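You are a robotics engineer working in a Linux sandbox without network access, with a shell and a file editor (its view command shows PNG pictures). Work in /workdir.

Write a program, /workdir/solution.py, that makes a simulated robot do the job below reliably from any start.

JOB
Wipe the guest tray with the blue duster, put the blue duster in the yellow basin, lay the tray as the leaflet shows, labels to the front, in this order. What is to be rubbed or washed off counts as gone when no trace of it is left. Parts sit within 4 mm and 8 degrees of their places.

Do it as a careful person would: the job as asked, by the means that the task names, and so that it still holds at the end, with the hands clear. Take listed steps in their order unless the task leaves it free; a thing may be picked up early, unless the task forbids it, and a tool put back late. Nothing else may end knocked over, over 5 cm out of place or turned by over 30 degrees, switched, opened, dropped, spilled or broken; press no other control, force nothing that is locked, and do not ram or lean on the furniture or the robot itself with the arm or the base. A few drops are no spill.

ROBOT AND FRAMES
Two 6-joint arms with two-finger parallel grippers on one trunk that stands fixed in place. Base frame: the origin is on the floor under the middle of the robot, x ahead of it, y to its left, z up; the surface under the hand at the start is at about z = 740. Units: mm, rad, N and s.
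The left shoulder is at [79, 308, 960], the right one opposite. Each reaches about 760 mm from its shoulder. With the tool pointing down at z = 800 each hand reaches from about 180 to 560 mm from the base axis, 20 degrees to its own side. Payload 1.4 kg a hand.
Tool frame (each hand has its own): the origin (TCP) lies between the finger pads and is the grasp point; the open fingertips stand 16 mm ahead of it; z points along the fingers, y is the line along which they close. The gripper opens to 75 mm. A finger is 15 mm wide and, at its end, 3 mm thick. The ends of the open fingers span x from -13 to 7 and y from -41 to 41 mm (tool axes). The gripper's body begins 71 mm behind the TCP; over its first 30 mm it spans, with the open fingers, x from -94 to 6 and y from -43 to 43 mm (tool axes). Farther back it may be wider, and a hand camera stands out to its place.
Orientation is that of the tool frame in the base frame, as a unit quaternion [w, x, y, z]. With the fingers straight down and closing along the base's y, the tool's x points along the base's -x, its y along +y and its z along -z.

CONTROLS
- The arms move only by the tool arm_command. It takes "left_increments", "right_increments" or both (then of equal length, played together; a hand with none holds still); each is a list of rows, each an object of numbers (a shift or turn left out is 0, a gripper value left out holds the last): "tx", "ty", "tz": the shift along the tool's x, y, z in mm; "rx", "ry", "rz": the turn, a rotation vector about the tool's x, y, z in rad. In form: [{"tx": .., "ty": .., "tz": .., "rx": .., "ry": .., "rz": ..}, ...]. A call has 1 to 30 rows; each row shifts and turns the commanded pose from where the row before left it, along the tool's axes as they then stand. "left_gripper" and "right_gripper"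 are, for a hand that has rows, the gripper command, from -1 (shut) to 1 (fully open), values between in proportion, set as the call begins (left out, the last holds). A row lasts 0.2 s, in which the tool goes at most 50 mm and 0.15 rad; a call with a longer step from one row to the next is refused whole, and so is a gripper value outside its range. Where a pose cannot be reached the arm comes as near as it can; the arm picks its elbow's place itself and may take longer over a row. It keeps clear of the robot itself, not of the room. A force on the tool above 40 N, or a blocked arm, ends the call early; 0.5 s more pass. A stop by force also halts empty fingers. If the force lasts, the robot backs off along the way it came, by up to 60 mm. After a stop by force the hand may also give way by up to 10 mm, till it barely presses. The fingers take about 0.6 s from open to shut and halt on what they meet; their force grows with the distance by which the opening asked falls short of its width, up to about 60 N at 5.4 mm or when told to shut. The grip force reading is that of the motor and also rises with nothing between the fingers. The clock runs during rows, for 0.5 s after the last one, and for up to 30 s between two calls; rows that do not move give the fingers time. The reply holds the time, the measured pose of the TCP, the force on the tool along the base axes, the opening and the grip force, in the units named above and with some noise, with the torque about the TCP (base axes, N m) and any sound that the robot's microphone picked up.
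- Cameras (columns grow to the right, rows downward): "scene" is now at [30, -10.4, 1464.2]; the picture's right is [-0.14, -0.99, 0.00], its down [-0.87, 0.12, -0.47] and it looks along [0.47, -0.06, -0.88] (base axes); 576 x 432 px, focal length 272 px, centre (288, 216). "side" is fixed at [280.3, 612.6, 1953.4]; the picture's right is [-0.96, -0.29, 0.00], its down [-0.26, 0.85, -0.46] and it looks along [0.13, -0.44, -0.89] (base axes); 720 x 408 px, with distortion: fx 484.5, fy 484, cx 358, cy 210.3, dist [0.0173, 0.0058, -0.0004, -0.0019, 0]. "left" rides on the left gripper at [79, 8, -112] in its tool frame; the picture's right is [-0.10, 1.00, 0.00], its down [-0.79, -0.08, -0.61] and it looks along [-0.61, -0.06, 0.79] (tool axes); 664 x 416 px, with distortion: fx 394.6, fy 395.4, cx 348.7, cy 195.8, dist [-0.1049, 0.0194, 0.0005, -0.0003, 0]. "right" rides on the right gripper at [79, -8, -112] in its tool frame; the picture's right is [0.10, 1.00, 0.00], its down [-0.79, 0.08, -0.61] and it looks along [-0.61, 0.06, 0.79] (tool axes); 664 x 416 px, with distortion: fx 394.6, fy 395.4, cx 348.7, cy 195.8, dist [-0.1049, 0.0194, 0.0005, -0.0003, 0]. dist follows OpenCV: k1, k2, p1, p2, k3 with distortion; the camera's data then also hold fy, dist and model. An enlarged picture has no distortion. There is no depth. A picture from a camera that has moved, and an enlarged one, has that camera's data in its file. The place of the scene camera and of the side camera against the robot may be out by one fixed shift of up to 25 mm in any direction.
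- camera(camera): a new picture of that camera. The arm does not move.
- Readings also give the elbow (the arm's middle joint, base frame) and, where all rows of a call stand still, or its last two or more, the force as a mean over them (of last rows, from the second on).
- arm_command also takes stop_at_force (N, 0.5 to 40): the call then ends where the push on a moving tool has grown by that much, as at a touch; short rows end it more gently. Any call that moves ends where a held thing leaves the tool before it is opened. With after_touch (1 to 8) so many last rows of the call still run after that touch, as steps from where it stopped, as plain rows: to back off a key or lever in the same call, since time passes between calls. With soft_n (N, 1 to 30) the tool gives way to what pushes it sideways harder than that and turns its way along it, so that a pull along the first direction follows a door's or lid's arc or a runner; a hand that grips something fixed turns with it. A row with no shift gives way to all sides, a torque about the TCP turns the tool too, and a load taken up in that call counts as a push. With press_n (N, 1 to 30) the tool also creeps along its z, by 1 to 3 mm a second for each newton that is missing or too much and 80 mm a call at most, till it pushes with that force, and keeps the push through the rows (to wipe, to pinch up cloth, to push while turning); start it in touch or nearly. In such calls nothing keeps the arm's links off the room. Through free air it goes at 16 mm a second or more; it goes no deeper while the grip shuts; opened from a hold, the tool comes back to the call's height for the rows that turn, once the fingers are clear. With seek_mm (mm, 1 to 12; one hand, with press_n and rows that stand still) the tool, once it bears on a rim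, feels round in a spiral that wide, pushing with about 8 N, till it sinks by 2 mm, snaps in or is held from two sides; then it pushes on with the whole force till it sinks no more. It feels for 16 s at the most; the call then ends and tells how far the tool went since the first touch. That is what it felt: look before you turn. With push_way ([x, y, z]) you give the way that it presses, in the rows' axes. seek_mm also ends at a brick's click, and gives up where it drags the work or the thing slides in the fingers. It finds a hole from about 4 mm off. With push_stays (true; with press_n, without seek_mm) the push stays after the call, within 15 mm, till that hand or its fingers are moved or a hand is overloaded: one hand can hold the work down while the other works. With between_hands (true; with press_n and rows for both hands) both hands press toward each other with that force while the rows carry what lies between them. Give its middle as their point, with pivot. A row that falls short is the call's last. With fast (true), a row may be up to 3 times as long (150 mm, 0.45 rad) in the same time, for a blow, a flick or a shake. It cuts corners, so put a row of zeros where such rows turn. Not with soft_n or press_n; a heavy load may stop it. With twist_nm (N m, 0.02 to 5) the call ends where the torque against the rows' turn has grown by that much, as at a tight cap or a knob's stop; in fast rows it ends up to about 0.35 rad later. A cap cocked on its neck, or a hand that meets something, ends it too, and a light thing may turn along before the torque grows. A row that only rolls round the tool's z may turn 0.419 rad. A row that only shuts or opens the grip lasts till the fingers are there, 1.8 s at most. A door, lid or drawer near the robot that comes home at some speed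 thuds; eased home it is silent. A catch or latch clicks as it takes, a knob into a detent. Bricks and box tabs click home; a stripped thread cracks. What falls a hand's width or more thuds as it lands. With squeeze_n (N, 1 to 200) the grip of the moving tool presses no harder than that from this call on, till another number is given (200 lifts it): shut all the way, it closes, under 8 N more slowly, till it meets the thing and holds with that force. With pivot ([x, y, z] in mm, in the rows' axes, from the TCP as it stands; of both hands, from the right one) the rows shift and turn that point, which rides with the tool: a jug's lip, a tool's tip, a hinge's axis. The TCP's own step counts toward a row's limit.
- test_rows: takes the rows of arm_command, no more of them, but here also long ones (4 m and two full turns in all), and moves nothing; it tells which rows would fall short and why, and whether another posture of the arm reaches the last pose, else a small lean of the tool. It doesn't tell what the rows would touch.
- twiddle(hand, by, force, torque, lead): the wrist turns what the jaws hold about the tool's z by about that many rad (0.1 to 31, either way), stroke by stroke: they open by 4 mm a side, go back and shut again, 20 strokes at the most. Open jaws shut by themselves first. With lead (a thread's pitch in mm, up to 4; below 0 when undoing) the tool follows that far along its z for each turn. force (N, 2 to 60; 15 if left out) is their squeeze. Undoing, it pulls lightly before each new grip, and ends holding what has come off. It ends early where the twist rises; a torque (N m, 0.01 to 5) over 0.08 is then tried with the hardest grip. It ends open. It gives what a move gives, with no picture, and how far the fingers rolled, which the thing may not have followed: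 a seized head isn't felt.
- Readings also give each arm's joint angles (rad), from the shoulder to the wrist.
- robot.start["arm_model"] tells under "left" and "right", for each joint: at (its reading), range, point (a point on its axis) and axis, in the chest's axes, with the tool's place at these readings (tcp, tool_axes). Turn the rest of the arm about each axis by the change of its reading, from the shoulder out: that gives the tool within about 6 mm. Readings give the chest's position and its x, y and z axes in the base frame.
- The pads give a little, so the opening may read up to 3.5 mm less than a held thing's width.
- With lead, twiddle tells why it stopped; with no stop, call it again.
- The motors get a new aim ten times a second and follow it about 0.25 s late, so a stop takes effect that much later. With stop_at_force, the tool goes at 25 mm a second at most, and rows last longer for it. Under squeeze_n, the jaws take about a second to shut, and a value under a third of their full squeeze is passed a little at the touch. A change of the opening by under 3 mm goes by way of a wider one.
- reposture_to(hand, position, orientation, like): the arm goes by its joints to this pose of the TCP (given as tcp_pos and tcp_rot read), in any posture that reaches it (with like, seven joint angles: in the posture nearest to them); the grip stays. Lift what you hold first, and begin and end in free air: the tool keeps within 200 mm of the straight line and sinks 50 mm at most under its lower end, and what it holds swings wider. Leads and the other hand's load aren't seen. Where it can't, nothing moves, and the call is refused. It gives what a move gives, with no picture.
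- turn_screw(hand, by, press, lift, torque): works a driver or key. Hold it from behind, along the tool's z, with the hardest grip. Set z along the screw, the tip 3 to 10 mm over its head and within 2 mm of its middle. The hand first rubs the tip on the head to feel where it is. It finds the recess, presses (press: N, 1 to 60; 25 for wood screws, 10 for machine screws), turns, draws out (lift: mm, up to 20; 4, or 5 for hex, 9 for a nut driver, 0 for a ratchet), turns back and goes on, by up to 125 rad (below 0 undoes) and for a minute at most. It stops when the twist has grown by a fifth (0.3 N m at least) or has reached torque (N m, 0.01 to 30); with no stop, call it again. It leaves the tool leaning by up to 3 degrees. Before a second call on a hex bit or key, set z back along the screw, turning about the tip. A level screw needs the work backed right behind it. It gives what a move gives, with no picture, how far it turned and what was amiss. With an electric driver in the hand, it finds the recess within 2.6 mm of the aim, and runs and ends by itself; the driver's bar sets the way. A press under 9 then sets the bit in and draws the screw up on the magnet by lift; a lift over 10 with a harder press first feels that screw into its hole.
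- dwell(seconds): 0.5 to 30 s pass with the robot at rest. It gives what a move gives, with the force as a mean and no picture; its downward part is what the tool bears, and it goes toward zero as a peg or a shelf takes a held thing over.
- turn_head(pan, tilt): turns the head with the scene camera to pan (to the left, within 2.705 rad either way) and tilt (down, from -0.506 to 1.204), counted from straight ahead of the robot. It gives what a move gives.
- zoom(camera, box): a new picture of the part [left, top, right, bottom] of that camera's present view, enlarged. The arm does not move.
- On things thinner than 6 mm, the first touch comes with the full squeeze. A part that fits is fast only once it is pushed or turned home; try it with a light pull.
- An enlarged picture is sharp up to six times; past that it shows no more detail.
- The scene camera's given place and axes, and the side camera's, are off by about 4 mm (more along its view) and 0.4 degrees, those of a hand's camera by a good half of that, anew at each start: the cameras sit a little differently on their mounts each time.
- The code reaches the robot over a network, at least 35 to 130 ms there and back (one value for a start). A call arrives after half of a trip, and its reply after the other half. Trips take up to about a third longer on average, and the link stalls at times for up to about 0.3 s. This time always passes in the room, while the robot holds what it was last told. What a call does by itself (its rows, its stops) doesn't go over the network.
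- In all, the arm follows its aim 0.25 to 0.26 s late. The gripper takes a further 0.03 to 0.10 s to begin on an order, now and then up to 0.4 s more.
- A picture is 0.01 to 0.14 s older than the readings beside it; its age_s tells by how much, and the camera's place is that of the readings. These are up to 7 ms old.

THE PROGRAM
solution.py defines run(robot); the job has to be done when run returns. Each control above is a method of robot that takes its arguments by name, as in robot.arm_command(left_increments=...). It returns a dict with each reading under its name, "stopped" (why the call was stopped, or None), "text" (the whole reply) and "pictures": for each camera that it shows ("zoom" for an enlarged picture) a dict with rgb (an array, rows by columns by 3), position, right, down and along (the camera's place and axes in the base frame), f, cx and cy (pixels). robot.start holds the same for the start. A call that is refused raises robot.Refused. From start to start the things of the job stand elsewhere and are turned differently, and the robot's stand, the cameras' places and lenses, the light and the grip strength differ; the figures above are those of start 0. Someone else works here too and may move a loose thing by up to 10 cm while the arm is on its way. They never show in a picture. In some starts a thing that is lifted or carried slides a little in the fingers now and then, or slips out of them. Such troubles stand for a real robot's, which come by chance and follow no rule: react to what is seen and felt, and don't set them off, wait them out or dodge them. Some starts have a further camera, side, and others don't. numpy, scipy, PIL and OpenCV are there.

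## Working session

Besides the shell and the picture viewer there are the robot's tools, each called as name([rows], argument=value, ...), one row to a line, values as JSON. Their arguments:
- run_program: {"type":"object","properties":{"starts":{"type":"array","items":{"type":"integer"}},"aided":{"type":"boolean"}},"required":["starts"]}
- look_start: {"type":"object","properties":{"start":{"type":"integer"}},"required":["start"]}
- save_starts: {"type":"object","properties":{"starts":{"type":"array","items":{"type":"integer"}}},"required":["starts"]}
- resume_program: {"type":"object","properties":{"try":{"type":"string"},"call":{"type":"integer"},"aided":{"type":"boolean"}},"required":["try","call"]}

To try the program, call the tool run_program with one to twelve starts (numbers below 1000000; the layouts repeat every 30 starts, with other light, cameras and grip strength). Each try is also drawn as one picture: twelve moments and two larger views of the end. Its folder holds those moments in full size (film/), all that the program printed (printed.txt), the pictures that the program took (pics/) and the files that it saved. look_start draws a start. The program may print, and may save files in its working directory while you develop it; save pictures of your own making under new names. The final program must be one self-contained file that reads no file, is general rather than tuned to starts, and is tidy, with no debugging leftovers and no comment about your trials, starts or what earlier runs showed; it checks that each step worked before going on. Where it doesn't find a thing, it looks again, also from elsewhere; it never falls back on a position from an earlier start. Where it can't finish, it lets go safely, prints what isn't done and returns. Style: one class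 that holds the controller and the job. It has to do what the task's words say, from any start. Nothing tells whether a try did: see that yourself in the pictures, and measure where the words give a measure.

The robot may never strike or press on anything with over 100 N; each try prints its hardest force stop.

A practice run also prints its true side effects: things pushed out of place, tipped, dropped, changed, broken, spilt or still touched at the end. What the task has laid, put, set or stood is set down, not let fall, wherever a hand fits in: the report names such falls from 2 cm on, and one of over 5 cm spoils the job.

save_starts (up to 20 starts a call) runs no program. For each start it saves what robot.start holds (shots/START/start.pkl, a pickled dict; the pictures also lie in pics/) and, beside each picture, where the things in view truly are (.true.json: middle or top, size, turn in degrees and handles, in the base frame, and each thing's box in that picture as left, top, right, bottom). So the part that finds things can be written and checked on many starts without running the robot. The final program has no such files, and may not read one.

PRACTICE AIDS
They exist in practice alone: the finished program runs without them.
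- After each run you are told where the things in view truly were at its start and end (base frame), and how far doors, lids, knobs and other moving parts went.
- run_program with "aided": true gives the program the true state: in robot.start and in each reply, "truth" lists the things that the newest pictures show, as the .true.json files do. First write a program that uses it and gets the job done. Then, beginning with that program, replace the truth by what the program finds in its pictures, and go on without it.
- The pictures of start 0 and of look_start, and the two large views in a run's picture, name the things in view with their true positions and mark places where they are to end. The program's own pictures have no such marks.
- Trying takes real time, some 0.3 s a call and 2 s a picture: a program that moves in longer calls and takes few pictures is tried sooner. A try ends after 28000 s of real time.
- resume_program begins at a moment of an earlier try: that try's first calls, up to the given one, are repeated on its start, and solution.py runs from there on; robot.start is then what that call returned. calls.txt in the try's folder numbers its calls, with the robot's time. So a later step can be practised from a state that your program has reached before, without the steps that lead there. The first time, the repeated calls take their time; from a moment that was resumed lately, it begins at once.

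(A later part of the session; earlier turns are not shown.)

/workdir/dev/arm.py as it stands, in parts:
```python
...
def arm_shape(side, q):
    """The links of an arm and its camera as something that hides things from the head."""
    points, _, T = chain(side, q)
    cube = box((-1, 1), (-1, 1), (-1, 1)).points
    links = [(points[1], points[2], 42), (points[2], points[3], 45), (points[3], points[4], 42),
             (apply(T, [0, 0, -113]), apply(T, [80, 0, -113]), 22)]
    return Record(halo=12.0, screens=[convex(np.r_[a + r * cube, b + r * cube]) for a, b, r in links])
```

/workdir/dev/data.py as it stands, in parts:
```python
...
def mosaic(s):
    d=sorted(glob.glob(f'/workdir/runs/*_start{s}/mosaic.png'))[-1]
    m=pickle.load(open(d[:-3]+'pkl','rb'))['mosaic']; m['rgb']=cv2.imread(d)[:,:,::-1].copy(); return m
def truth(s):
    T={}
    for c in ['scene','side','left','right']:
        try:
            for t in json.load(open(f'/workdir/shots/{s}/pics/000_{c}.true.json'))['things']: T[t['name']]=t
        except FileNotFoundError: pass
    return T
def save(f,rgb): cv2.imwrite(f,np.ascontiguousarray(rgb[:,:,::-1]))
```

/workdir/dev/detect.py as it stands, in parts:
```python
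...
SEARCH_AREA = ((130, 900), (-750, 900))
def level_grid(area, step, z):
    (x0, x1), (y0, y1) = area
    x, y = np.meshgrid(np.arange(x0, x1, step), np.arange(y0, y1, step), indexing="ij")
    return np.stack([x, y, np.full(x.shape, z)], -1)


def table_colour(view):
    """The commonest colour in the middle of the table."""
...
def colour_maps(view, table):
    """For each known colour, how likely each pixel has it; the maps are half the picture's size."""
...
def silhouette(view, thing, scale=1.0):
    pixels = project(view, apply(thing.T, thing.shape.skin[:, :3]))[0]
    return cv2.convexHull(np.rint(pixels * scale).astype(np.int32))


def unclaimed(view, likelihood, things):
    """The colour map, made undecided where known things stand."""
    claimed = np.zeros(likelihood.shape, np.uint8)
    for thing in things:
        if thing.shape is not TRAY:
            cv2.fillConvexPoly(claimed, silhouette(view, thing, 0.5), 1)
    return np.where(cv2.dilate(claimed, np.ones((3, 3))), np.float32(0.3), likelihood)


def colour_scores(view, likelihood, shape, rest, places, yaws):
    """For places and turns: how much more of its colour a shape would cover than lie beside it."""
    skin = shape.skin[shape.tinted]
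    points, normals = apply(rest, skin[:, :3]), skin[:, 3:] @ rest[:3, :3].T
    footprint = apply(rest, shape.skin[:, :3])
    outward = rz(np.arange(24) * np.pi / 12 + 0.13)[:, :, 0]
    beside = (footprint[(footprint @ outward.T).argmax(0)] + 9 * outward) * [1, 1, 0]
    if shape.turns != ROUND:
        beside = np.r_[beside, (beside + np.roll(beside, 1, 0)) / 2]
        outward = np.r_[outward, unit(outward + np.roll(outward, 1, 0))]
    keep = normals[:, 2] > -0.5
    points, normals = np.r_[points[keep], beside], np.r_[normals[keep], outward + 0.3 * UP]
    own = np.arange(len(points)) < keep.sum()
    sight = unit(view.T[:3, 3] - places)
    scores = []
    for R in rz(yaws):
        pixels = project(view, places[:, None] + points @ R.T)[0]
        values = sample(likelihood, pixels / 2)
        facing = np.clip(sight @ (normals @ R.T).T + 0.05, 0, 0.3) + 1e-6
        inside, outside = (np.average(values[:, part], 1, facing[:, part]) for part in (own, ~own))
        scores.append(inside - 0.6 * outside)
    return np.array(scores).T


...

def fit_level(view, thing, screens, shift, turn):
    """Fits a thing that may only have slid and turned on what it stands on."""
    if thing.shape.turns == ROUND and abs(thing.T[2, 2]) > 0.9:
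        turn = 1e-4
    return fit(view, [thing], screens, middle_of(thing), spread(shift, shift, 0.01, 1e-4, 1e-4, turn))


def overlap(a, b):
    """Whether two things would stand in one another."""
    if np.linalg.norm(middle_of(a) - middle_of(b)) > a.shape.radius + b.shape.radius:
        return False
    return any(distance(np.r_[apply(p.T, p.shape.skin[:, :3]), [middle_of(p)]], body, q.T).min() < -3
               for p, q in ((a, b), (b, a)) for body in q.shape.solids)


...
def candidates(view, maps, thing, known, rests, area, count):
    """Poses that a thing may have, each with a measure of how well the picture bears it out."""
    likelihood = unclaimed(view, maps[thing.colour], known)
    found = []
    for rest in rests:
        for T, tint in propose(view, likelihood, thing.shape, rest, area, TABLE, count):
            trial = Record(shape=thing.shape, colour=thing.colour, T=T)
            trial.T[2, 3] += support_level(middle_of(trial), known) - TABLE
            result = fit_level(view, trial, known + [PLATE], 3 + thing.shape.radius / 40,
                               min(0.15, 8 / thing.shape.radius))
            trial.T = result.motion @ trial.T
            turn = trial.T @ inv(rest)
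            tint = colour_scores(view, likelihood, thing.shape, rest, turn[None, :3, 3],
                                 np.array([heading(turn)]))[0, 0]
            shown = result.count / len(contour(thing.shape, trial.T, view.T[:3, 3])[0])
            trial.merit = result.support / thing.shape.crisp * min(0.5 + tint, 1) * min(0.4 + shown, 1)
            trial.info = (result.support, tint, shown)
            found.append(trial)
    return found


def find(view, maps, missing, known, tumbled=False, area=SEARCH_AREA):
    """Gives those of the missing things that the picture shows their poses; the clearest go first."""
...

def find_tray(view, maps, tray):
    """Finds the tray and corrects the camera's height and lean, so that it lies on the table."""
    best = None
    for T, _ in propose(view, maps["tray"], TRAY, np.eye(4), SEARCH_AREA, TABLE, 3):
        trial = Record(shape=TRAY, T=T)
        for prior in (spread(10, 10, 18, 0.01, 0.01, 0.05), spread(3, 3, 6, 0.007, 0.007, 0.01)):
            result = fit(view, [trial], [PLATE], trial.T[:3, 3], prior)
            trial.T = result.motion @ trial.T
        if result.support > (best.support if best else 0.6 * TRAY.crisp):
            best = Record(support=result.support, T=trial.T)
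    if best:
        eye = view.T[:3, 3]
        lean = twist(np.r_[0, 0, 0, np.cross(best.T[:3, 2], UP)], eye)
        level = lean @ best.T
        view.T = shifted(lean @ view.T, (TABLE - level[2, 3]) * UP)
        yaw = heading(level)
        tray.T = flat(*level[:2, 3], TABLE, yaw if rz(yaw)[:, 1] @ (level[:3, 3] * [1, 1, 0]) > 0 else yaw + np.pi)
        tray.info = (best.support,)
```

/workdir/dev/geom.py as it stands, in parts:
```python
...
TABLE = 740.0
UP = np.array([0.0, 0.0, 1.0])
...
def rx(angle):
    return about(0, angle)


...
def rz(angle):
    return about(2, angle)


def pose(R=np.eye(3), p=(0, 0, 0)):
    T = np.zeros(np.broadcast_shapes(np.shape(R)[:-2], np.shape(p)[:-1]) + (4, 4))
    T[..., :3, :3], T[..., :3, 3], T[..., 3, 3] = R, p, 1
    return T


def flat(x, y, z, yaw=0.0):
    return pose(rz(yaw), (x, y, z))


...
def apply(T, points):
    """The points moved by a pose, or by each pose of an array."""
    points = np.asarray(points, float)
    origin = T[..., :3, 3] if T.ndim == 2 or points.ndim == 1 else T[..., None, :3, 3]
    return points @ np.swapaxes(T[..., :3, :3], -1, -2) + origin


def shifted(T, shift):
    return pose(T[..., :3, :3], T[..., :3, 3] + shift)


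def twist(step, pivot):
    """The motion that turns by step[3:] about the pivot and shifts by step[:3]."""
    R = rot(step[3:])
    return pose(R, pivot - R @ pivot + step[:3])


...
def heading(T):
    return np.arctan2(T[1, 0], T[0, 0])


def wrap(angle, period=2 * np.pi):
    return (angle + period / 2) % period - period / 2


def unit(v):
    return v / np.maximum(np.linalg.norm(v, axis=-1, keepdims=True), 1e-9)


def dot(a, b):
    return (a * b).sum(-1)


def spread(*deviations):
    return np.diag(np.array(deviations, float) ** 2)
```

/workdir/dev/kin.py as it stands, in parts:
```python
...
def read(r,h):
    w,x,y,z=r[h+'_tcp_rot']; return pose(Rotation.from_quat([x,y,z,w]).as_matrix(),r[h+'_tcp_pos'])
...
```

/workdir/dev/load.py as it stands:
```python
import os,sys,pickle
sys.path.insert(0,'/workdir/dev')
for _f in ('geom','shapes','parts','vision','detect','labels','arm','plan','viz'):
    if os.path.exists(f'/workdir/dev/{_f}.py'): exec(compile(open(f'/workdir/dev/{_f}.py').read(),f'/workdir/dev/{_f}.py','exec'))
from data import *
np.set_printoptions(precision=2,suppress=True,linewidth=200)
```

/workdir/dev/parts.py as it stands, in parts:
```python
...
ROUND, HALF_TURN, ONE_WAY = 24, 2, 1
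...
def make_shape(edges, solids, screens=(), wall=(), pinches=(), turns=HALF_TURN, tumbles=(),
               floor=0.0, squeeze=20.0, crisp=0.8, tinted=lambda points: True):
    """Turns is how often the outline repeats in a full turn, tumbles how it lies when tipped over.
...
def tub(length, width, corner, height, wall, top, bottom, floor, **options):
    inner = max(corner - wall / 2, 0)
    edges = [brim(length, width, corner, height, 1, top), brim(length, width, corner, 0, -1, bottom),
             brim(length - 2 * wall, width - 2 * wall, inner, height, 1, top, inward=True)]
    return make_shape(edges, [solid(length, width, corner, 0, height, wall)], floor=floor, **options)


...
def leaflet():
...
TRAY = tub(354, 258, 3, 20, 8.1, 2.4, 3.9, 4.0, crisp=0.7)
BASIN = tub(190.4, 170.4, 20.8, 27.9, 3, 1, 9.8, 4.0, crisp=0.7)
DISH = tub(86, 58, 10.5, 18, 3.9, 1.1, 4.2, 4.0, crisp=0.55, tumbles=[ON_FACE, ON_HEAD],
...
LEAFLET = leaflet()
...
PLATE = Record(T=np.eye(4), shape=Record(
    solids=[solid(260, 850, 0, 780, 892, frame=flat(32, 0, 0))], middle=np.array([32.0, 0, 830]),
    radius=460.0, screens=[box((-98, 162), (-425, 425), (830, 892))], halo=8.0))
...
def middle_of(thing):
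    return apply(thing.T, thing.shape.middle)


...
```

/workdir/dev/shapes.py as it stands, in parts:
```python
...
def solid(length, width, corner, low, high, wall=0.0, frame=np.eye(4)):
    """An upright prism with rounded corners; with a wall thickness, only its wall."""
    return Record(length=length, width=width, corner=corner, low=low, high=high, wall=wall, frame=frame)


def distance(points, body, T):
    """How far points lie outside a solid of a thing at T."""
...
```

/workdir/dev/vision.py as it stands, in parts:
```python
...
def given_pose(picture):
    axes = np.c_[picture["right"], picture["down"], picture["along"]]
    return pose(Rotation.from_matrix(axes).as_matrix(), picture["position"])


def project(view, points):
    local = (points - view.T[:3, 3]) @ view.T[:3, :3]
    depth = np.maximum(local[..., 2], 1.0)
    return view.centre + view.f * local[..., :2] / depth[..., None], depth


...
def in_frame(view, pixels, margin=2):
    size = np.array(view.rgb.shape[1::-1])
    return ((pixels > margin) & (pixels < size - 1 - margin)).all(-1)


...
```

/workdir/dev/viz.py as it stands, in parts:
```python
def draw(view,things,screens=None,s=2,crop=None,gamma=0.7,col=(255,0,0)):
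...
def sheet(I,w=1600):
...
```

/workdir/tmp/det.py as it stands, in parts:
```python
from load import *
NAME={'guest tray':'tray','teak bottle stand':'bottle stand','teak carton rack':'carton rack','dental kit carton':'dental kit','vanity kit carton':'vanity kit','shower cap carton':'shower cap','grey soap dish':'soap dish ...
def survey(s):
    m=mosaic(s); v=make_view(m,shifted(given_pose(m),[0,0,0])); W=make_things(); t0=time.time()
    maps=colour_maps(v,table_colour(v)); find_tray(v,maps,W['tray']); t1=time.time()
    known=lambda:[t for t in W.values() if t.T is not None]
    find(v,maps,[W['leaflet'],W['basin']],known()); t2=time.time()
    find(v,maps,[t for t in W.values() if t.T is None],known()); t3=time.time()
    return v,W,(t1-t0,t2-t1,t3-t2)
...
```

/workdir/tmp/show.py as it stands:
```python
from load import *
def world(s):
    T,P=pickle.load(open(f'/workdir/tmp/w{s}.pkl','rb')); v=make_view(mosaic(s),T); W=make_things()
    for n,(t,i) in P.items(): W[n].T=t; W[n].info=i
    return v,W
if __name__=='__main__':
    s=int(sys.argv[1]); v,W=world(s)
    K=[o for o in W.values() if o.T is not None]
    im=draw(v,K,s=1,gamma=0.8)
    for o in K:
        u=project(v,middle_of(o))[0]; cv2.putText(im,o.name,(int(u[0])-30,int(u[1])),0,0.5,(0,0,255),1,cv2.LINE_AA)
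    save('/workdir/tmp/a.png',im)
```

```bash
cd /workdir && python3 - <<'E'
p='dev/detect.py'; s=open(p).read()
a=s.index("def colour_scores"); b=s.index("def fit_level")
s=s[:a]+'''def probe(view, image, places, offsets):
    """The values of a half-size map at each offset from each place."""
    a, b = (np.float32(v @ view.T[:3, :3]) for v in (places - view.T[:3, 3], offsets))
    scale = np.float32(view.f / 2) / (a[:, 2:] + b[:, 2])
    columns, rows = ((a[:, k, None] + b[:, k]) * scale + np.float32(view.centre[k] / 2) for k in (0, 1))
    return np.concatenate([cv2.remap(image, columns[k:k + 30000], rows[k:k + 30000], cv2.INTER_LINEAR)
                           for k in range(0, len(places), 30000)])


def colour_scores(view, likelihood, shape, rest, places, yaws):
    """For places and turns: how much more of its colour a shape would cover than lie beside it."""
    skin = shape.skin[shape.tinted & (shape.skin[:, 3:] @ rest[2, :3] > -0.5)]
    skin = skin[np.linspace(0, len(skin) - 1, min(len(skin), 71)).astype(int)]
    footprint = apply(rest, shape.skin[:, :3])
    outward = rz(np.arange(16) * np.pi / 8 + 0.13)[:, :, 0]
    beside = (footprint[(footprint @ outward.T).argmax(0)] + 9 * outward) * [1, 1, 0]
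    beside = np.r_[beside, (beside + np.roll(beside, 1, 0)) / 2]
    outward = np.r_[outward, unit(outward + np.roll(outward, 1, 0))] + 0.3 * UP
    sight = np.float32(unit(view.T[:3, 3] - places))

    def mean(points, normals):
        facing = np.clip(sight @ np.float32(normals.T), -0.04, 0.25) + np.float32(0.041)
        return dot(probe(view, likelihood, places, points), facing) / facing.sum(1)

    return np.array([mean(apply(T @ rest, skin[:, :3]), skin[:, 3:] @ (T @ rest)[:3, :3].T)
                     - 0.6 * mean(apply(T, beside), apply(T, outward)) for T in pose(rz(yaws))]).T


def best_poses(scores, places, yaws, apart, period, count, least):
    """The highest scoring level poses that differ from each other."""
    found = []
    while len(found) < count and scores.max() > least:
        i, j = np.unravel_index(scores.argmax(), scores.shape)
        found.append(flat(*places[i], yaws[j]))
        close = np.linalg.norm(places - places[i], axis=1) < apart
        scores[np.ix_(close, np.abs(wrap(yaws - yaws[j], period)) < 0.45)] = least
    return found


def propose(view, likelihood, shape, rest, area, count):
    """The most promising poses of a shape that lies in this way."""
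    step = np.clip(shape.radius / 14, 3.5, 10)
    places = level_grid(area, step, TABLE).reshape(-1, 3)
    size = max(int(min(shape.radius, 120) * view.f / 2400), 1)
    near = probe(view, cv2.blur(likelihood, (size, size)), places, apply(rest, shape.middle[None]))[:, 0]
    places = places[near > (0.31 if shape.radius < 110 else -1)]
    if not len(places):
        return []
    turns = shape.turns if abs(rest[2, 2]) > 0.9 else ONE_WAY
    yaws = np.zeros(1) if turns == ROUND else np.arange(0, 2 * np.pi / turns - 0.01, np.pi / 24)
    rough = colour_scores(view, likelihood, shape, rest, places, yaws[::6]).max(1)
    places = places[np.argsort(-rough)[:700]]
    scores = colour_scores(view, likelihood, shape, rest, places, yaws)
    return [T @ rest for T in best_poses(scores, places, yaws, 3.5 * step, 2 * np.pi / turns, count, 0.2)]


'''+s[b:]
s=s.replace('''    return any(distance(np.r_[apply(p.T, p.shape.skin[:, :3]), [middle_of(p)]], body, q.T).min() < -3
               for p, q in ((a, b), (b, a)) for body in q.shape.solids)''','''    for p, q in ((a, b), (b, a)):
        points = apply(p.T, np.r_[p.shape.skin[:, :3], (p.shape.skin[:, :3] + p.shape.middle) / 2])
        if any(distance(points, body, q.T).min() < -3 for body in q.shape.solids):
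            return True
    return np.linalg.norm(middle_of(a) - middle_of(b)) < 8''')
s=s.replace("for T, tint in propose(view, likelihood, thing.shape, rest, area, TABLE, count):","for T in propose(view, likelihood, thing.shape, rest, area, count):")
a=s.index("def find_tray")
s=s[:a]+'''def find_tray(view, maps, tray):
    """Finds the tray and corrects the camera's height and lean, so that it lies on the table."""
    eye, trials = view.T[:3, 3], []
    for T in propose(view, maps["tray"], TRAY, np.eye(4), SEARCH_AREA, 2):
        for depth in (-28, -14, 0, 14, 28):
            trial = Record(shape=TRAY, T=shifted(T, depth * unit(T[:3, 3] - eye)))
            for prior in (spread(7, 7, 7, 0.007, 0.007, 0.04), spread(3, 3, 6, 0.007, 0.007, 0.01)):
                result = fit(view, [trial], [PLATE], trial.T[:3, 3], prior)
                trial.T, trial.support = result.motion @ trial.T, result.support
            trials.append(trial)
    best = max(trials, key=lambda trial: trial.support, default=None)
    if best and best.support > 0.6 * TRAY.crisp:
        lean = twist(np.r_[0, 0, 0, np.cross(best.T[:3, 2], UP)], eye)
        level = lean @ best.T
        view.T = shifted(lean @ view.T, (TABLE - level[2, 3]) * UP)
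        away = level[:2, 1] @ level[:2, 3] > 0
        tray.T = flat(*level[:2, 3], TABLE, heading(level) + (0 if away else np.pi))
        tray.info = (best.support,)


def find_leaflet(view, leaflet):
    """Finds the leaflet by its margin, which is brighter than what lies around it."""
    light = np.log(cv2.pyrDown(view.smooth).min(-1) + 10)
    points, outward = LEAFLET.edges[::2, :3], LEAFLET.edges[::2, 3:6] @ pose(rx(np.pi / 3))[:3, :3]
    outward = LEAFLET.edges[::2, 6:9]

    def contrast(places, R, chosen):
        inner, outer = (probe(view, light, places, (points + d * outward)[chosen] @ R.T) for d in (-4, 5))
        return np.tanh((inner - outer) / 0.15).mean(1)

    places = level_grid(SEARCH_AREA, 4, TABLE).reshape(-1, 3)
    rough = contrast(places, rz(-np.pi / 2), np.abs(points[:, 0]) < 45)
    places = places[np.argsort(-rough)[:2500]]
    yaws = np.arange(-0.5, 0.5, 0.02) - np.pi / 2
    scores = np.array([contrast(places, R, slice(None)) for R in rz(yaws)]).T
    for T in best_poses(scores, places, yaws, 20, 2 * np.pi, 3, 0.3):
        trial = Record(shape=LEAFLET, T=T)
        result = fit_level(view, trial, [PLATE], 4, 0.02)
        leaflet.info = (result.support, scores.max(), 0, 0)
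        if result.support > 0.6 * LEAFLET.crisp:
            leaflet.T = result.motion @ T
            return
'''
s=s.replace('''    points, outward = LEAFLET.edges[::2, :3], LEAFLET.edges[::2, 3:6] @ pose(rx(np.pi / 3))[:3, :3]
    outward = LEAFLET.edges[::2, 6:9]
''','''    points, outward = LEAFLET.edges[::2, :3], LEAFLET.edges[::2, 6:9]
''')
open(p,'w').write(s)
p='dev/parts.py'; s=open(p).read()
s=s.replace('''    return make_shape(edges, [solid(length, width, corner, 0, height, wall)], floor=floor, **options)''','''    solids = [solid(length, width, corner, 0, height, wall), solid(length, width, corner, 0, floor)]
    return make_shape(edges, solids, floor=floor, **options)''')
s=s.replace("BASIN = tub(190.4, 170.4, 20.8, 27.9, 3, 1, 9.8, 4.0, crisp=0.7)","BASIN = tub(190.4, 170.4, 20.8, 27.9, 3, 1, 9.8, 4.0, crisp=0.7,\n            tinted=lambda points: np.abs(points[:, :2]).max(1) > 70)")
open(p,'w').write(s)
p='tmp/det.py'; s=open(p).read()
s=s.replace("find(v,maps,[W['leaflet'],W['basin']],known()); t2","find_leaflet(v,W['leaflet']); t2").replace("if t.T is None],known())","if t.T is None and t.name!='leaflet'],known())")
open(p,'w').write(s)
E
cat > tmp/both.sh <<'E'
#!/bin/bash
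# usage: both.sh script n...   (splits the starts over two processes)
S=$1; shift; A=(); B=(); i=0
for n in "$@"; do if (( i % 2 == 0 )); then A+=($n); else B+=($n); fi; i=$((i+1)); done
/workdir/py ../tmp/$S "${A[@]}" > /tmp/o0.txt 2>&1 &
/workdir/py ../tmp/$S "${B[@]}" > /tmp/o1.txt 2>&1; wait
cat /tmp/o0.txt /tmp/o1.txt | sort -n -s -k1,1
E
chmod +x tmp/both.sh; tmp/both.sh det.py $(seq 0 29) | cut -c1-330
```

```text
0 [1.2 0.3 2. ] missing ['shower cap', 'soap'] shift [3. 1.] scale 1.0000 rms 0.3 [] weak [('leaflet', [0.54, 0.44, 0.0, 0.0])]
1 [1.3 0.3 1.9] missing ['soap'] shift [5. 2.] scale 1.0009 rms 0.9 [('carton rack', 13.3, 0), ('soap dish', 2.7, 0)] weak [('leaflet', [0.59, 0.42, 0.0, 0.0])]
2 [1.  0.3 1.8] missing ['dental kit'] shift [7. 5.] scale 1.0003 rms 0.5 [] weak [('leaflet', [0.54, 0.44, 0.0, 0.0])]
3 [1.3 0.3 2.2] missing ['soap'] shift [-4. -3.] scale 1.0007 rms 0.7 [] weak [('leaflet', [0.53, 0.54, 0.0, 0.0]), ('basin', [0.85, 0.59, 0.57, 1.0])]
4 [1.2 0.3 1.9] missing ['soap'] shift [-1. -4.] scale 1.0000 rms 0.4 [] weak [('leaflet', [0.55, 0.45, 0.0, 0.0])]
5 [1.1 0.3 2. ] missing ['shower cap', 'soap'] shift [-2.  4.] scale 1.0005 rms 0.5 [] weak [('leaflet', [0.57, 0.46, 0.0, 0.0])]
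6 [1.2 0.3 1.6] missing [] shift [2. 9.] scale 1.0001 rms 0.5 [] weak [('leaflet', [0.56, 0.43, 0.0, 0.0])]
7 [1.2 0.3 1.9] missing ['conditioner'] shift [-5.  4.] scale 1.0000 rms 0.4 [] weak [('leaflet', [0.57, 0.44, 0.0, 0.0])]
8 [1.2 0.3 2.7] missing ['vanity kit', 'shower cap', 'dental kit', 'soap'] shift [-4. -9.] scale 1.0003 rms 0.5 [] weak [('leaflet', [0.58, 0.41, 0.0, 0.0])]
9 [1.1 0.3 2. ] missing ['shower cap'] shift [ 1. -1.] scale 1.0007 rms 0.5 [] weak [('leaflet', [0.53, 0.43, 0.0, 0.0])]
10 [1.2 0.3 1.7] missing ['soap'] shift [4. 4.] scale 1.0004 rms 0.5 [] weak [('leaflet', [0.51, 0.54, 0.0, 0.0])]
11 [1.1 0.3 3.8] missing ['soap'] shift [-19.  -4.] scale 0.9674 rms 6.1 [('tray', 22.0, 0), ('basin', 21.6, 0), ('bottle stand', 6.9, 0), ('shower gel', 2.7, 0), ('body lotion', 4.5, 0), ('carton rack', 10.8, 0), ('dental kit', 5.1, 1), ('vanity kit', 5.3, 0), ('soap dish', 8.8, -1), ('back coaster', 15.0, 0), ('back glass', 9.
12 [0.9 0.3 4. ] missing ['shampoo', 'front cover'] shift [-18.  -2.] scale 0.9652 rms 7.2 [('tray', 16.7, 0), ('basin', 26.4, 0), ('bottle stand', 8.8, 1), ('conditioner', 5.6, 0), ('shower gel', 6.8, 0), ('body lotion', 12.3, 0), ('dental kit', 7.0, 1), ('vanity kit', 3.2, -2), ('shower cap', 10.9, 2), ('soap dish', 6.7, 0), (
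13 [1.3 0.3 1.5] missing [] shift [-4. -6.] scale 1.0002 rms 0.4 [] weak [('leaflet', [0.53, 0.5, 0.0, 0.0])]
14 [1.2 0.3 1.8] missing ['conditioner'] shift [8. 7.] scale 1.0005 rms 0.5 [] weak [('leaflet', [0.54, 0.43, 0.0, 0.0]), ('dental kit', [0.85, 0.7, 0.46, 1.0])]
15 [1.1 0.3 2.1] missing ['soap'] shift [8. 5.] scale 1.0010 rms 0.6 [('dental kit', 27.7, -35)] weak [('leaflet', [0.51, 0.46, 0.0, 0.0]), ('dental kit', [0.63, 0.51, 0.68, 1.0])]
16 [1.2 0.3 2.1] missing ['soap'] shift [ 1. -4.] scale 1.0009 rms 1.1 [('soap dish', 3.4, 1)] weak [('leaflet', [0.54, 0.52, 0.0, 0.0])]
17 [1.3 0.3 1.9] missing ['dental kit'] shift [-1. -5.] scale 1.0007 rms 0.6 [] weak [('leaflet', [0.55, 0.51, 0.0, 0.0])]
18 [1.3 0.5 2.1] missing ['soap'] shift [2. 5.] scale 1.0004 rms 0.4 [] weak [('leaflet', [0.54, 0.48, 0.0, 0.0])]
19 [1.2 0.3 1.9] missing ['soap'] shift [ 1. -4.] scale 1.0004 rms 0.4 [] weak [('leaflet', [0.52, 0.43, 0.0, 0.0]), ('front coaster', [0.77, 0.54, 0.52, 1.0])]
20 [1.2 0.3 1.9] missing [] shift [5. 6.] scale 1.0002 rms 0.4 [('dental kit', 0.4, -3)] weak [('leaflet', [0.55, 0.38, 0.0, 0.0])]
21 [1.1 0.3 1.6] missing ['soap'] shift [6. 3.] scale 1.0009 rms 1.0 [('soap dish', 3.3, 0)] weak [('leaflet', [0.58, 0.61, 0.0, 0.0])]
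22 [1.2 0.3 2.6] missing ['conditioner', 'shampoo', 'body lotion', 'soap'] shift [3. 2.] scale 1.0002 rms 0.5 [] weak [('leaflet', [0.52, 0.43, 0.0, 0.0])]
23 [1.3 0.3 2. ] missing ['soap'] shift [-4.  1.] scale 1.0002 rms 0.5 [] weak [('leaflet', [0.51, 0.43, 0.0, 0.0]), ('front coaster', [0.8, 0.56, 0.51, 1.0])]
24 [1.4 0.3 2. ] missing ['soap'] shift [ 0. -6.] scale 0.9999 rms 0.5 [] weak [('leaflet', [0.55, 0.43, 0.0, 0.0])]
25 [1.1 0.3 2.3] missing ['shower cap', 'soap'] shift [-4. -2.] scale 1.0015 rms 0.9 [('soap dish', 2.7, 0)] weak [('leaflet', [0.54, 0.55, 0.0, 0.0])]
26 [1.2 0.3 4.5] missing ['vanity kit'] shift [ 2. -9.] scale 1.0000 rms 0.4 [] weak [('leaflet', [0.55, 0.5, 0.0, 0.0])]
27 [0.8 0.3 2.4] missing ['vanity kit', 'conditioner'] shift [3. 2.] scale 1.0004 rms 0.9 [('soap dish', 2.5, 0)] weak [('leaflet', [0.68, 0.43, 0.0, 0.0]), ('basin', [0.77, 0.68, 0.34, 0.54])]
28 [1.4 0.3 3. ] missing [] shift [-9. -6.] scale 1.0013 rms 0.7 [('bottle stand', 46.7, 1)] weak [('leaflet', [0.58, 0.42, 0.0, 0.0]), ('basin', [0.8, 0.56, 0.56, 1.0]), ('bottle stand', [0.62, 0.44, 0.56, 1.0]), ('shower gel', [0.81, 0.78, 0.32, 0.7])]
29 [3.1 0.3 2.7] missing ['dental kit', 'conditioner', 'soap'] shift [-0.  6.] scale 1.0010 rms 1.0 [('soap dish', 3.1, 0)] weak [('leaflet', [0.55, 0.43, 0.0, 0.0]), ('basin', [0.76, 0.7, 0.32, 0.53])]
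```

```bash
cd /workdir && cat > tmp/why.py <<'E'
import sys; sys.path.insert(0,'/workdir/tmp')
from show import *
from det import NAME
I=[]
for s in map(int,sys.argv[1:]):
    v,W=world(s); tr=truth(s); maps=colour_maps(v,table_colour(v))
    K=[o for o in W.values() if o.T is not None]
    sh=W['tray'].T[:2,3]-np.array(tr['guest tray']['centre'][:2])
    for n,t in tr.items():
        if n not in NAME: continue
        c=np.array(t.get('centre',t.get('top'))[:2])+sh; C=[o for o in W.values() if (o.name==NAME[n] or NAME[n] in('coaster','glass') and NAME[n] in o.name)]
        if any(o.T is not None and np.linalg.norm(o.T[:2,3]-c)<2.5 for o in C): continue
        o=C[0]; x=Record(shape=o.shape,T=flat(*c,740,np.radians(t['yaw']))); Ko=[k for k in K if k is not o]
        r=fit_level(v,x,Ko+[PLATE],1,0.02); x.T=r.motion@x.T
        L=unclaimed(v,maps[o.colour],Ko)
        tint=colour_scores(v,L,o.shape,np.eye(4),x.T[None,:3,3],np.array([heading(x.T)]))[0,0]
        u=project(v,middle_of(x))[0].astype(int); h=int(o.shape.radius*v.f/800)+15; h=min(h,110)
        if not in_frame(v,u): print(s,o.name,'out of frame',u); continue
        cut=lambda im:cv2.resize(cv2.getRectSubPix(im,(2*h,2*h),(float(u[0]),float(u[1]))),(200,200),interpolation=cv2.INTER_CUBIC)
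        a=cut(v.rgb.astype('u1')); b=cut(np.repeat((cv2.resize(L,None,fx=2,fy=2)*255).astype('u1')[...,None],3,2))
        cv2.putText(a,f'{s} s{r.support:.2f} t{tint:.2f}',(2,14),0,0.5,(255,0,0),1); I.append(np.hstack([a,b]))
save('/workdir/tmp/a.png',sheet(I,2000))
E
./py ../tmp/why.py 0 1 2 3 5 7 8 9 14 15 16 17 22 25 26 27 28 29
```

```text
(no output)
```

View /workdir/tmp/a.png

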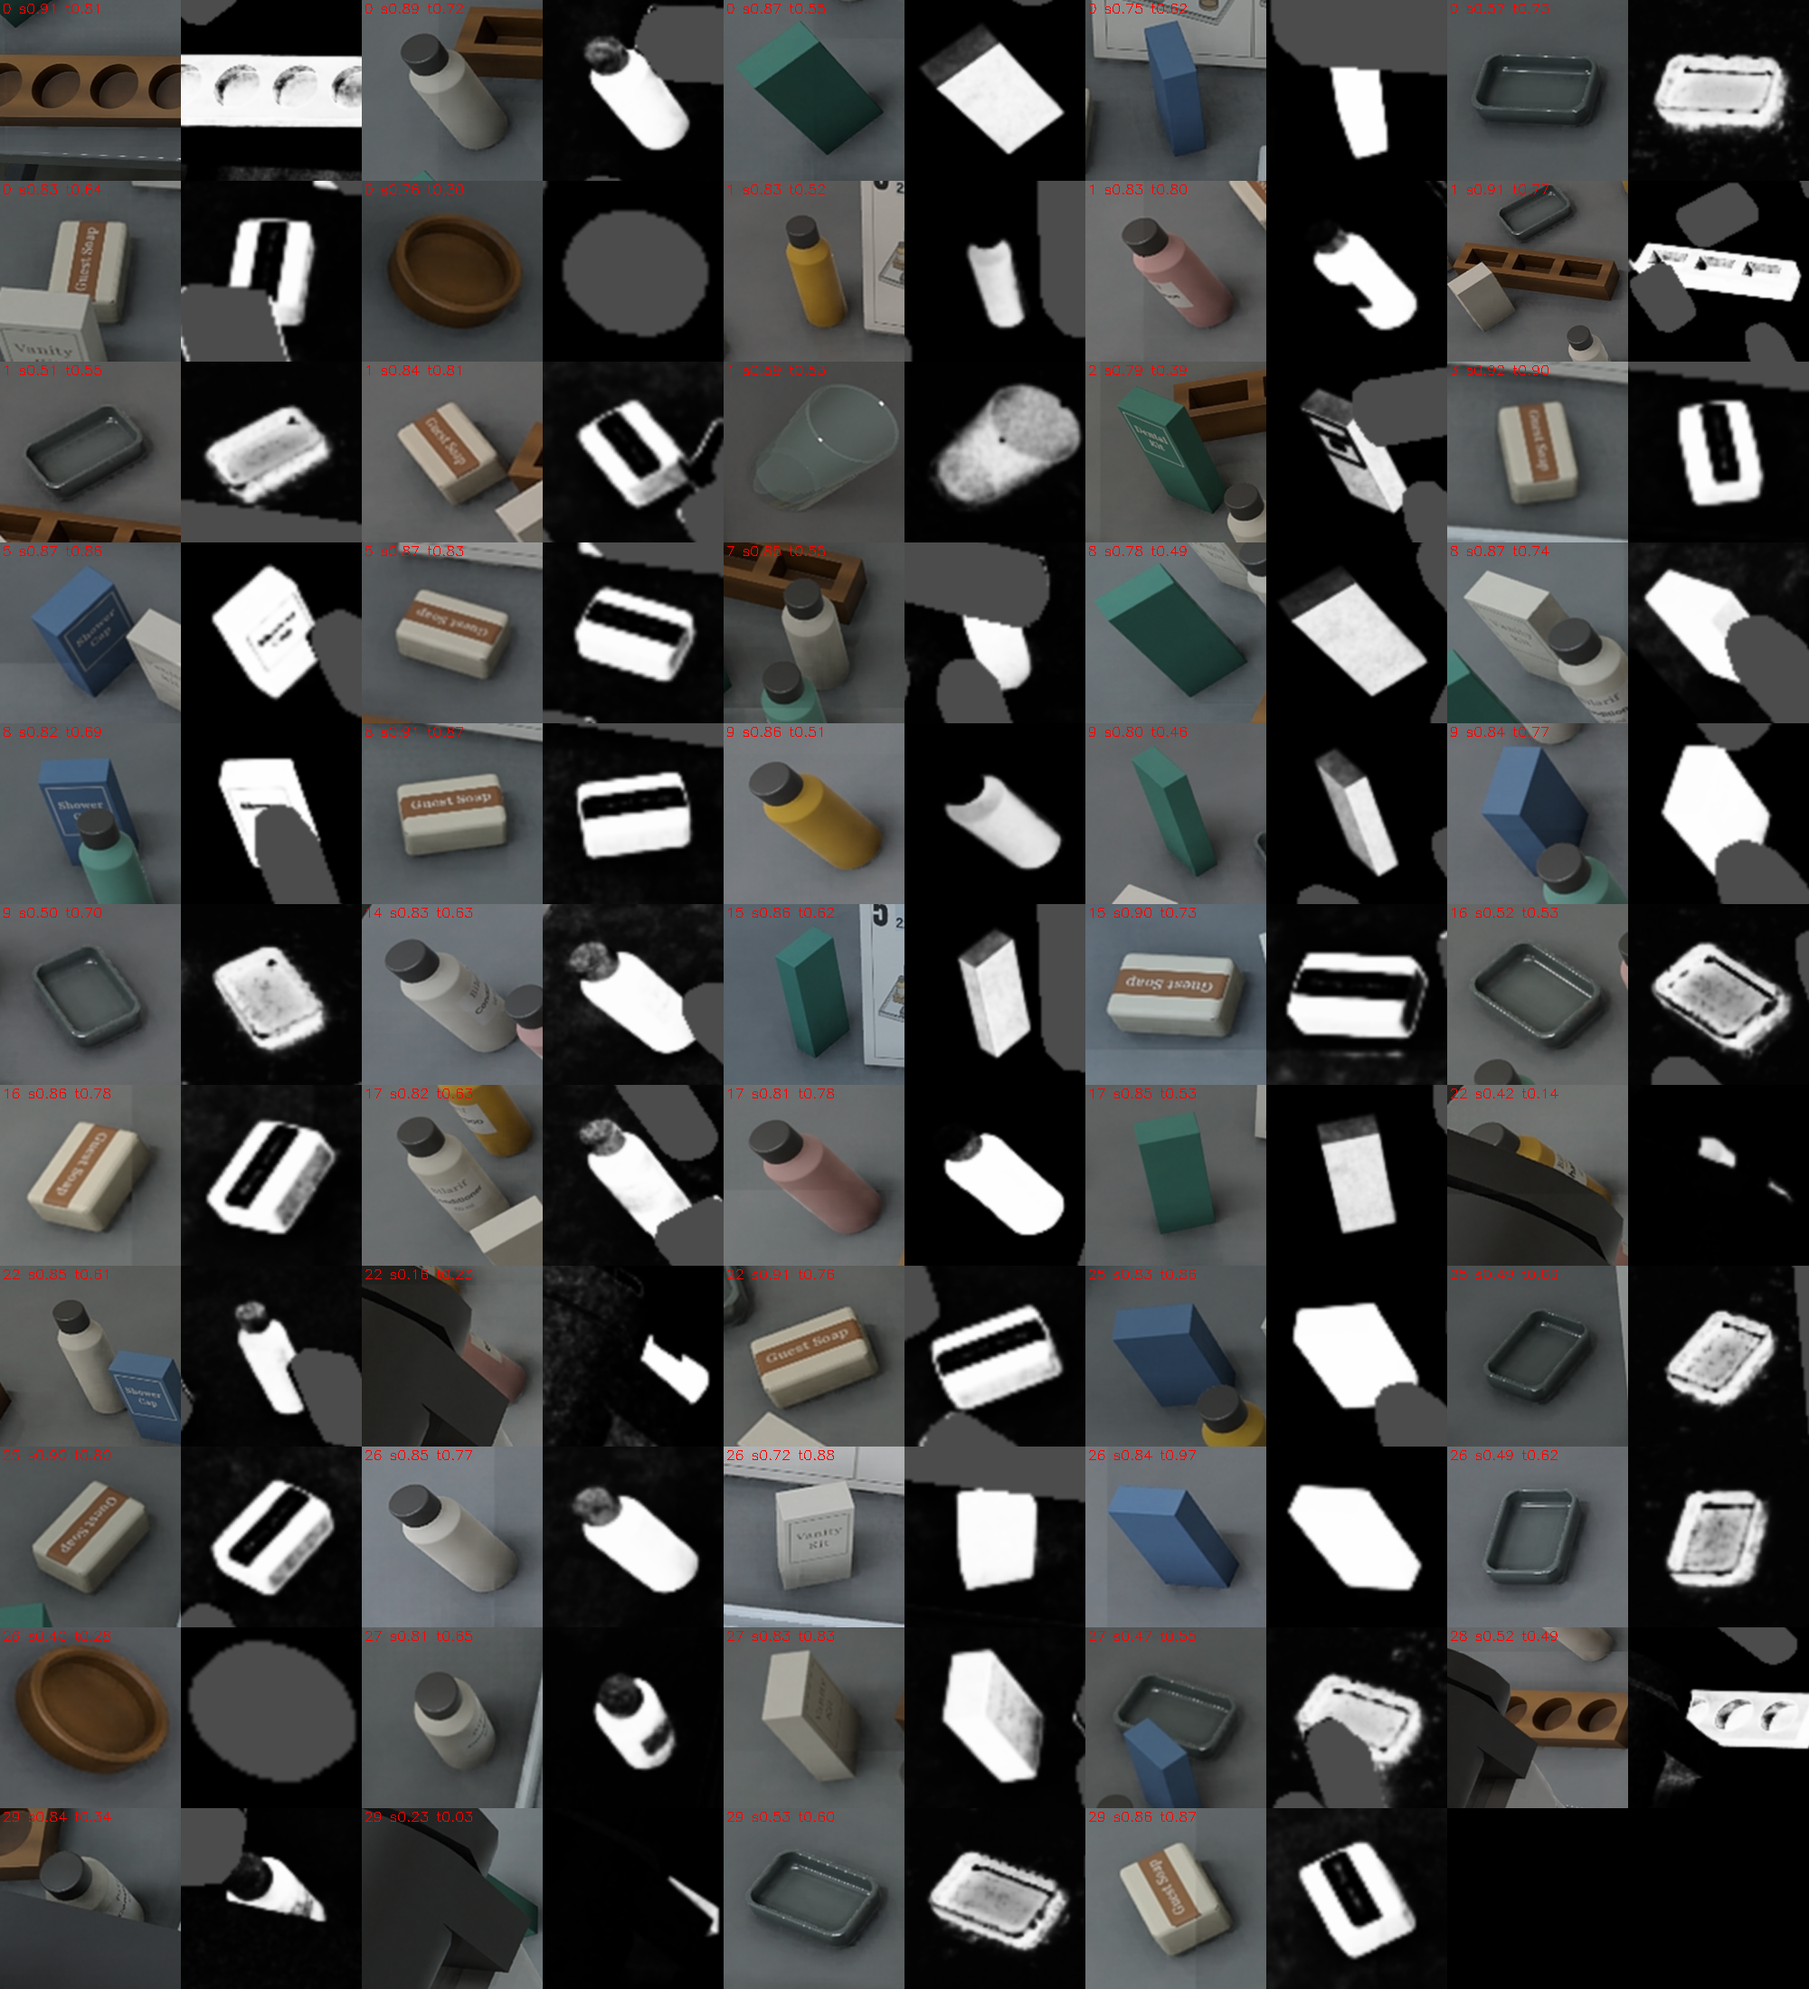

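```bash
cd /workdir && python3 - <<'E'
p='dev/detect.py'; s=open(p).read()
a=s.index("def unclaimed"); b=s.index("def probe")
s=s[:a]+'''def unclaimed(view, likelihood, shape, things):
    """The colour map, made undecided where known things stand and on areas too large for the shape."""
    size = int(1.1 * shape.radius * view.f / (view.T[2, 3] - TABLE))
    claimed = np.uint8(cv2.morphologyEx(cv2.blur(likelihood, (5, 5)), cv2.MORPH_OPEN, np.ones((size, size))) > 0.3)
    for thing in things:
        if thing.shape is not TRAY:
            cv2.fillConvexPoly(claimed, silhouette(view, thing, 0.5), 1)
    return np.where(cv2.dilate(claimed, np.ones((3, 3))), np.float32(0.3), likelihood)


'''+s[b:]
s=s.replace("unclaimed(view, maps[thing.colour], known)","unclaimed(view, maps[thing.colour], thing.shape, known)")
s=s.replace("places = places[near > (0.31 if shape.radius < 110 else -1)]","places = places[near > (0.31 if shape.tinted.all() and shape.radius < 110 else 0.1)]")
s=s.replace("size = max(int(min(shape.radius, 120) * view.f / 2400), 1)","size = max(int(0.7 * shape.radius * view.f / (view.T[2, 3] - TABLE) / 2), 1)")
open(p,'w').write(s)
p='tmp/why.py'; s=open(p).read()
s=s.replace("maps[o.colour],Ko)","maps[o.colour],o.shape,Ko)").replace("<2.5 for o in C","<4 for o in C")
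open(p,'w').write(s)
E
cat > tmp/t.py <<'E'
import sys; sys.path.insert(0,'/workdir/tmp')
from show import *
I=[]
v,W=world(29); im=(255*(v.rgb/255)**0.6).astype('u1')
for side in (1,-1):
  for q,col in (([1.75,-0.2,1.9,1.4,0,0],(255,0,0)),([2.35,0.3,1.6,1.24,0,0],(0,255,0))):
    q=np.array(q)*[side,1,1,1,1,1]
    for sc in arm_shape(side,q).screens:
        u=project(v,sc.points)[0]; cv2.polylines(im,[cv2.convexHull(u.astype('i4'))],True,col,2)
u=project(v,PLATE.shape.screens[0].points)[0]; cv2.polylines(im,[cv2.convexHull(u.astype('i4'))],True,(0,0,255),2)
I.append(cv2.resize(im,None,fx=.5,fy=.5,interpolation=cv2.INTER_AREA))
for s in (11,12):
    v,W=world(s); I.append(draw(v,[W['tray']],s=1,crop=40)); print(W['tray'].info, v.T[:3,3], given_pose(mosaic(s))[:3,3])
save('/workdir/tmp/a.png',sheet(I,1300))
E
./py ../tmp/t.py; tmp/both.sh det.py $(seq 0 29) | sed -e "s/('leaflet', [^)]*)//" | cut -c1-230
```

```text
(np.float64(0.9132876258363106),) [  32.4    12.7  1469.23] [  32.4   12.7 1466.6]
(np.float64(0.9494280553291542),) [  32.5    12.2  1478.08] [  32.5   12.2 1466.6]
0 [1.4 0.3 4.2] missing ['shower cap', 'soap'] shift [3. 1.] scale 1.0000 rms 0.3 [] weak []
1 [2.2 0.4 4.2] missing ['basin'] shift [5. 2.] scale 1.0008 rms 0.9 [('carton rack', 13.3, 0), ('soap dish', 2.8, 0)] weak []
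2 [1.3 0.4 3.7] missing ['basin', 'dental kit'] shift [7. 5.] scale 1.0000 rms 0.5 [] weak []
3 [1.5 0.3 2.8] missing [] shift [-4. -3.] scale 1.0007 rms 0.7 [] weak [, ('basin', [0.85, 0.59, 0.57, 1.0])]
4 [1.3 0.3 2.9] missing ['basin'] shift [-2. -4.] scale 0.9995 rms 0.4 [] weak []
5 [1.2 0.3 1.9] missing [] shift [-2.  4.] scale 1.0004 rms 0.5 [] weak []
6 [1.2 0.4 2.1] missing [] shift [2. 9.] scale 1.0001 rms 0.5 [] weak []
7 [1.1 0.3 2.3] missing ['conditioner'] shift [-5.  4.] scale 1.0000 rms 0.4 [] weak []
8 [1.2 0.3 3.1] missing ['vanity kit', 'shower cap', 'dental kit'] shift [-4. -9.] scale 1.0001 rms 0.5 [] weak []
9 [1.2 0.3 2. ] missing [] shift [ 1. -1.] scale 1.0008 rms 0.5 [] weak []
10 [1.3 0.3 2.7] missing [] shift [4. 4.] scale 0.9995 rms 0.7 [] weak [, ('basin', [0.77, 0.54, 0.61, 1.0])]
11 [1.1 0.3 4.3] missing ['basin', 'soap'] shift [-21.  -4.] scale 0.9674 rms 6.1 [('tray', 22.0, 0), ('bottle stand', 6.9, 0), ('shower gel', 2.7, 0), ('body lotion', 4.5, 0), ('carton rack', 10.8, 0), ('dental kit', 5.1, 1), ('v
12 [0.9 0.3 4.9] missing ['basin', 'shampoo', 'front cover'] shift [-18.  -3.] scale 0.9640 rms 7.6 [('tray', 17.7, 0), ('bottle stand', 8.3, 1), ('conditioner', 5.9, 0), ('shower gel', 7.1, 0), ('body lotion', 11.2, 0), ('carton 
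13 [1.6 0.3 1.8] missing [] shift [-4. -6.] scale 1.0002 rms 0.4 [] weak []
14 [1.2 0.3 2.3] missing [] shift [8. 7.] scale 1.0008 rms 0.6 [] weak [, ('dental kit', [0.85, 0.7, 0.46, 1.0])]
15 [1.2 0.3 2.8] missing ['soap'] shift [8. 5.] scale 1.0010 rms 0.6 [('dental kit', 27.7, -35)] weak [, ('dental kit', [0.63, 0.51, 0.68, 1.0])]
16 [1.4 0.3 3. ] missing ['basin'] shift [ 1. -4.] scale 1.0006 rms 1.1 [('soap dish', 3.3, 1)] weak []
17 [1.4 0.3 2.6] missing ['dental kit'] shift [-1. -5.] scale 1.0007 rms 0.6 [] weak []
18 [0.9 0.4 2.7] missing [] shift [2. 5.] scale 1.0002 rms 0.5 [] weak []
19 [1.7 0.3 2.4] missing ['soap'] shift [ 1. -4.] scale 1.0004 rms 0.4 [] weak [, ('front coaster', [0.77, 0.54, 0.52, 1.0])]
20 [1.2 0.3 2.4] missing [] shift [5. 6.] scale 1.0002 rms 0.4 [('dental kit', 0.4, -3)] weak []
21 [1.2 0.3 1.7] missing [] shift [6. 3.] scale 1.0007 rms 1.0 [('soap dish', 3.4, 0)] weak []
22 [1.3 0.3 3.6] missing ['basin', 'shampoo', 'body lotion'] shift [3. 2.] scale 1.0000 rms 0.4 [] weak []
23 [1.1 0.3 2.3] missing [] shift [-4.  1.] scale 1.0001 rms 0.5 [] weak [, ('front coaster', [0.8, 0.56, 0.51, 1.0])]
24 [1.2 0.3 2.7] missing ['basin'] shift [ 1. -6.] scale 0.9997 rms 0.5 [] weak []
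25 [1.3 0.3 1.9] missing [] shift [-4. -2.] scale 1.0013 rms 0.9 [('soap dish', 2.8, 0)] weak []
26 [1.1 0.3 2.1] missing [] shift [ 2. -9.] scale 1.0000 rms 0.4 [] weak []
27 [0.8 0.3 2.4] missing [] shift [3. 2.] scale 1.0001 rms 0.8 [('soap dish', 2.6, 0)] weak [, ('basin', [0.76, 0.68, 0.34, 0.54])]
28 [1.2 0.2 3. ] missing ['basin'] shift [-9. -6.] scale 1.0012 rms 0.7 [('bottle stand', 46.6, 1)] weak [, ('bottle stand', [0.62, 0.44, 0.56, 1.0]), ('shower gel', [0.81, 0.78, 0.32, 0.7])]
29 [0.9 0.3 2.7] missing ['basin', 'dental kit', 'conditioner'] shift [-1.  5.] scale 1.0004 rms 1.0 [('soap dish', 3.2, 0)] weak []
```

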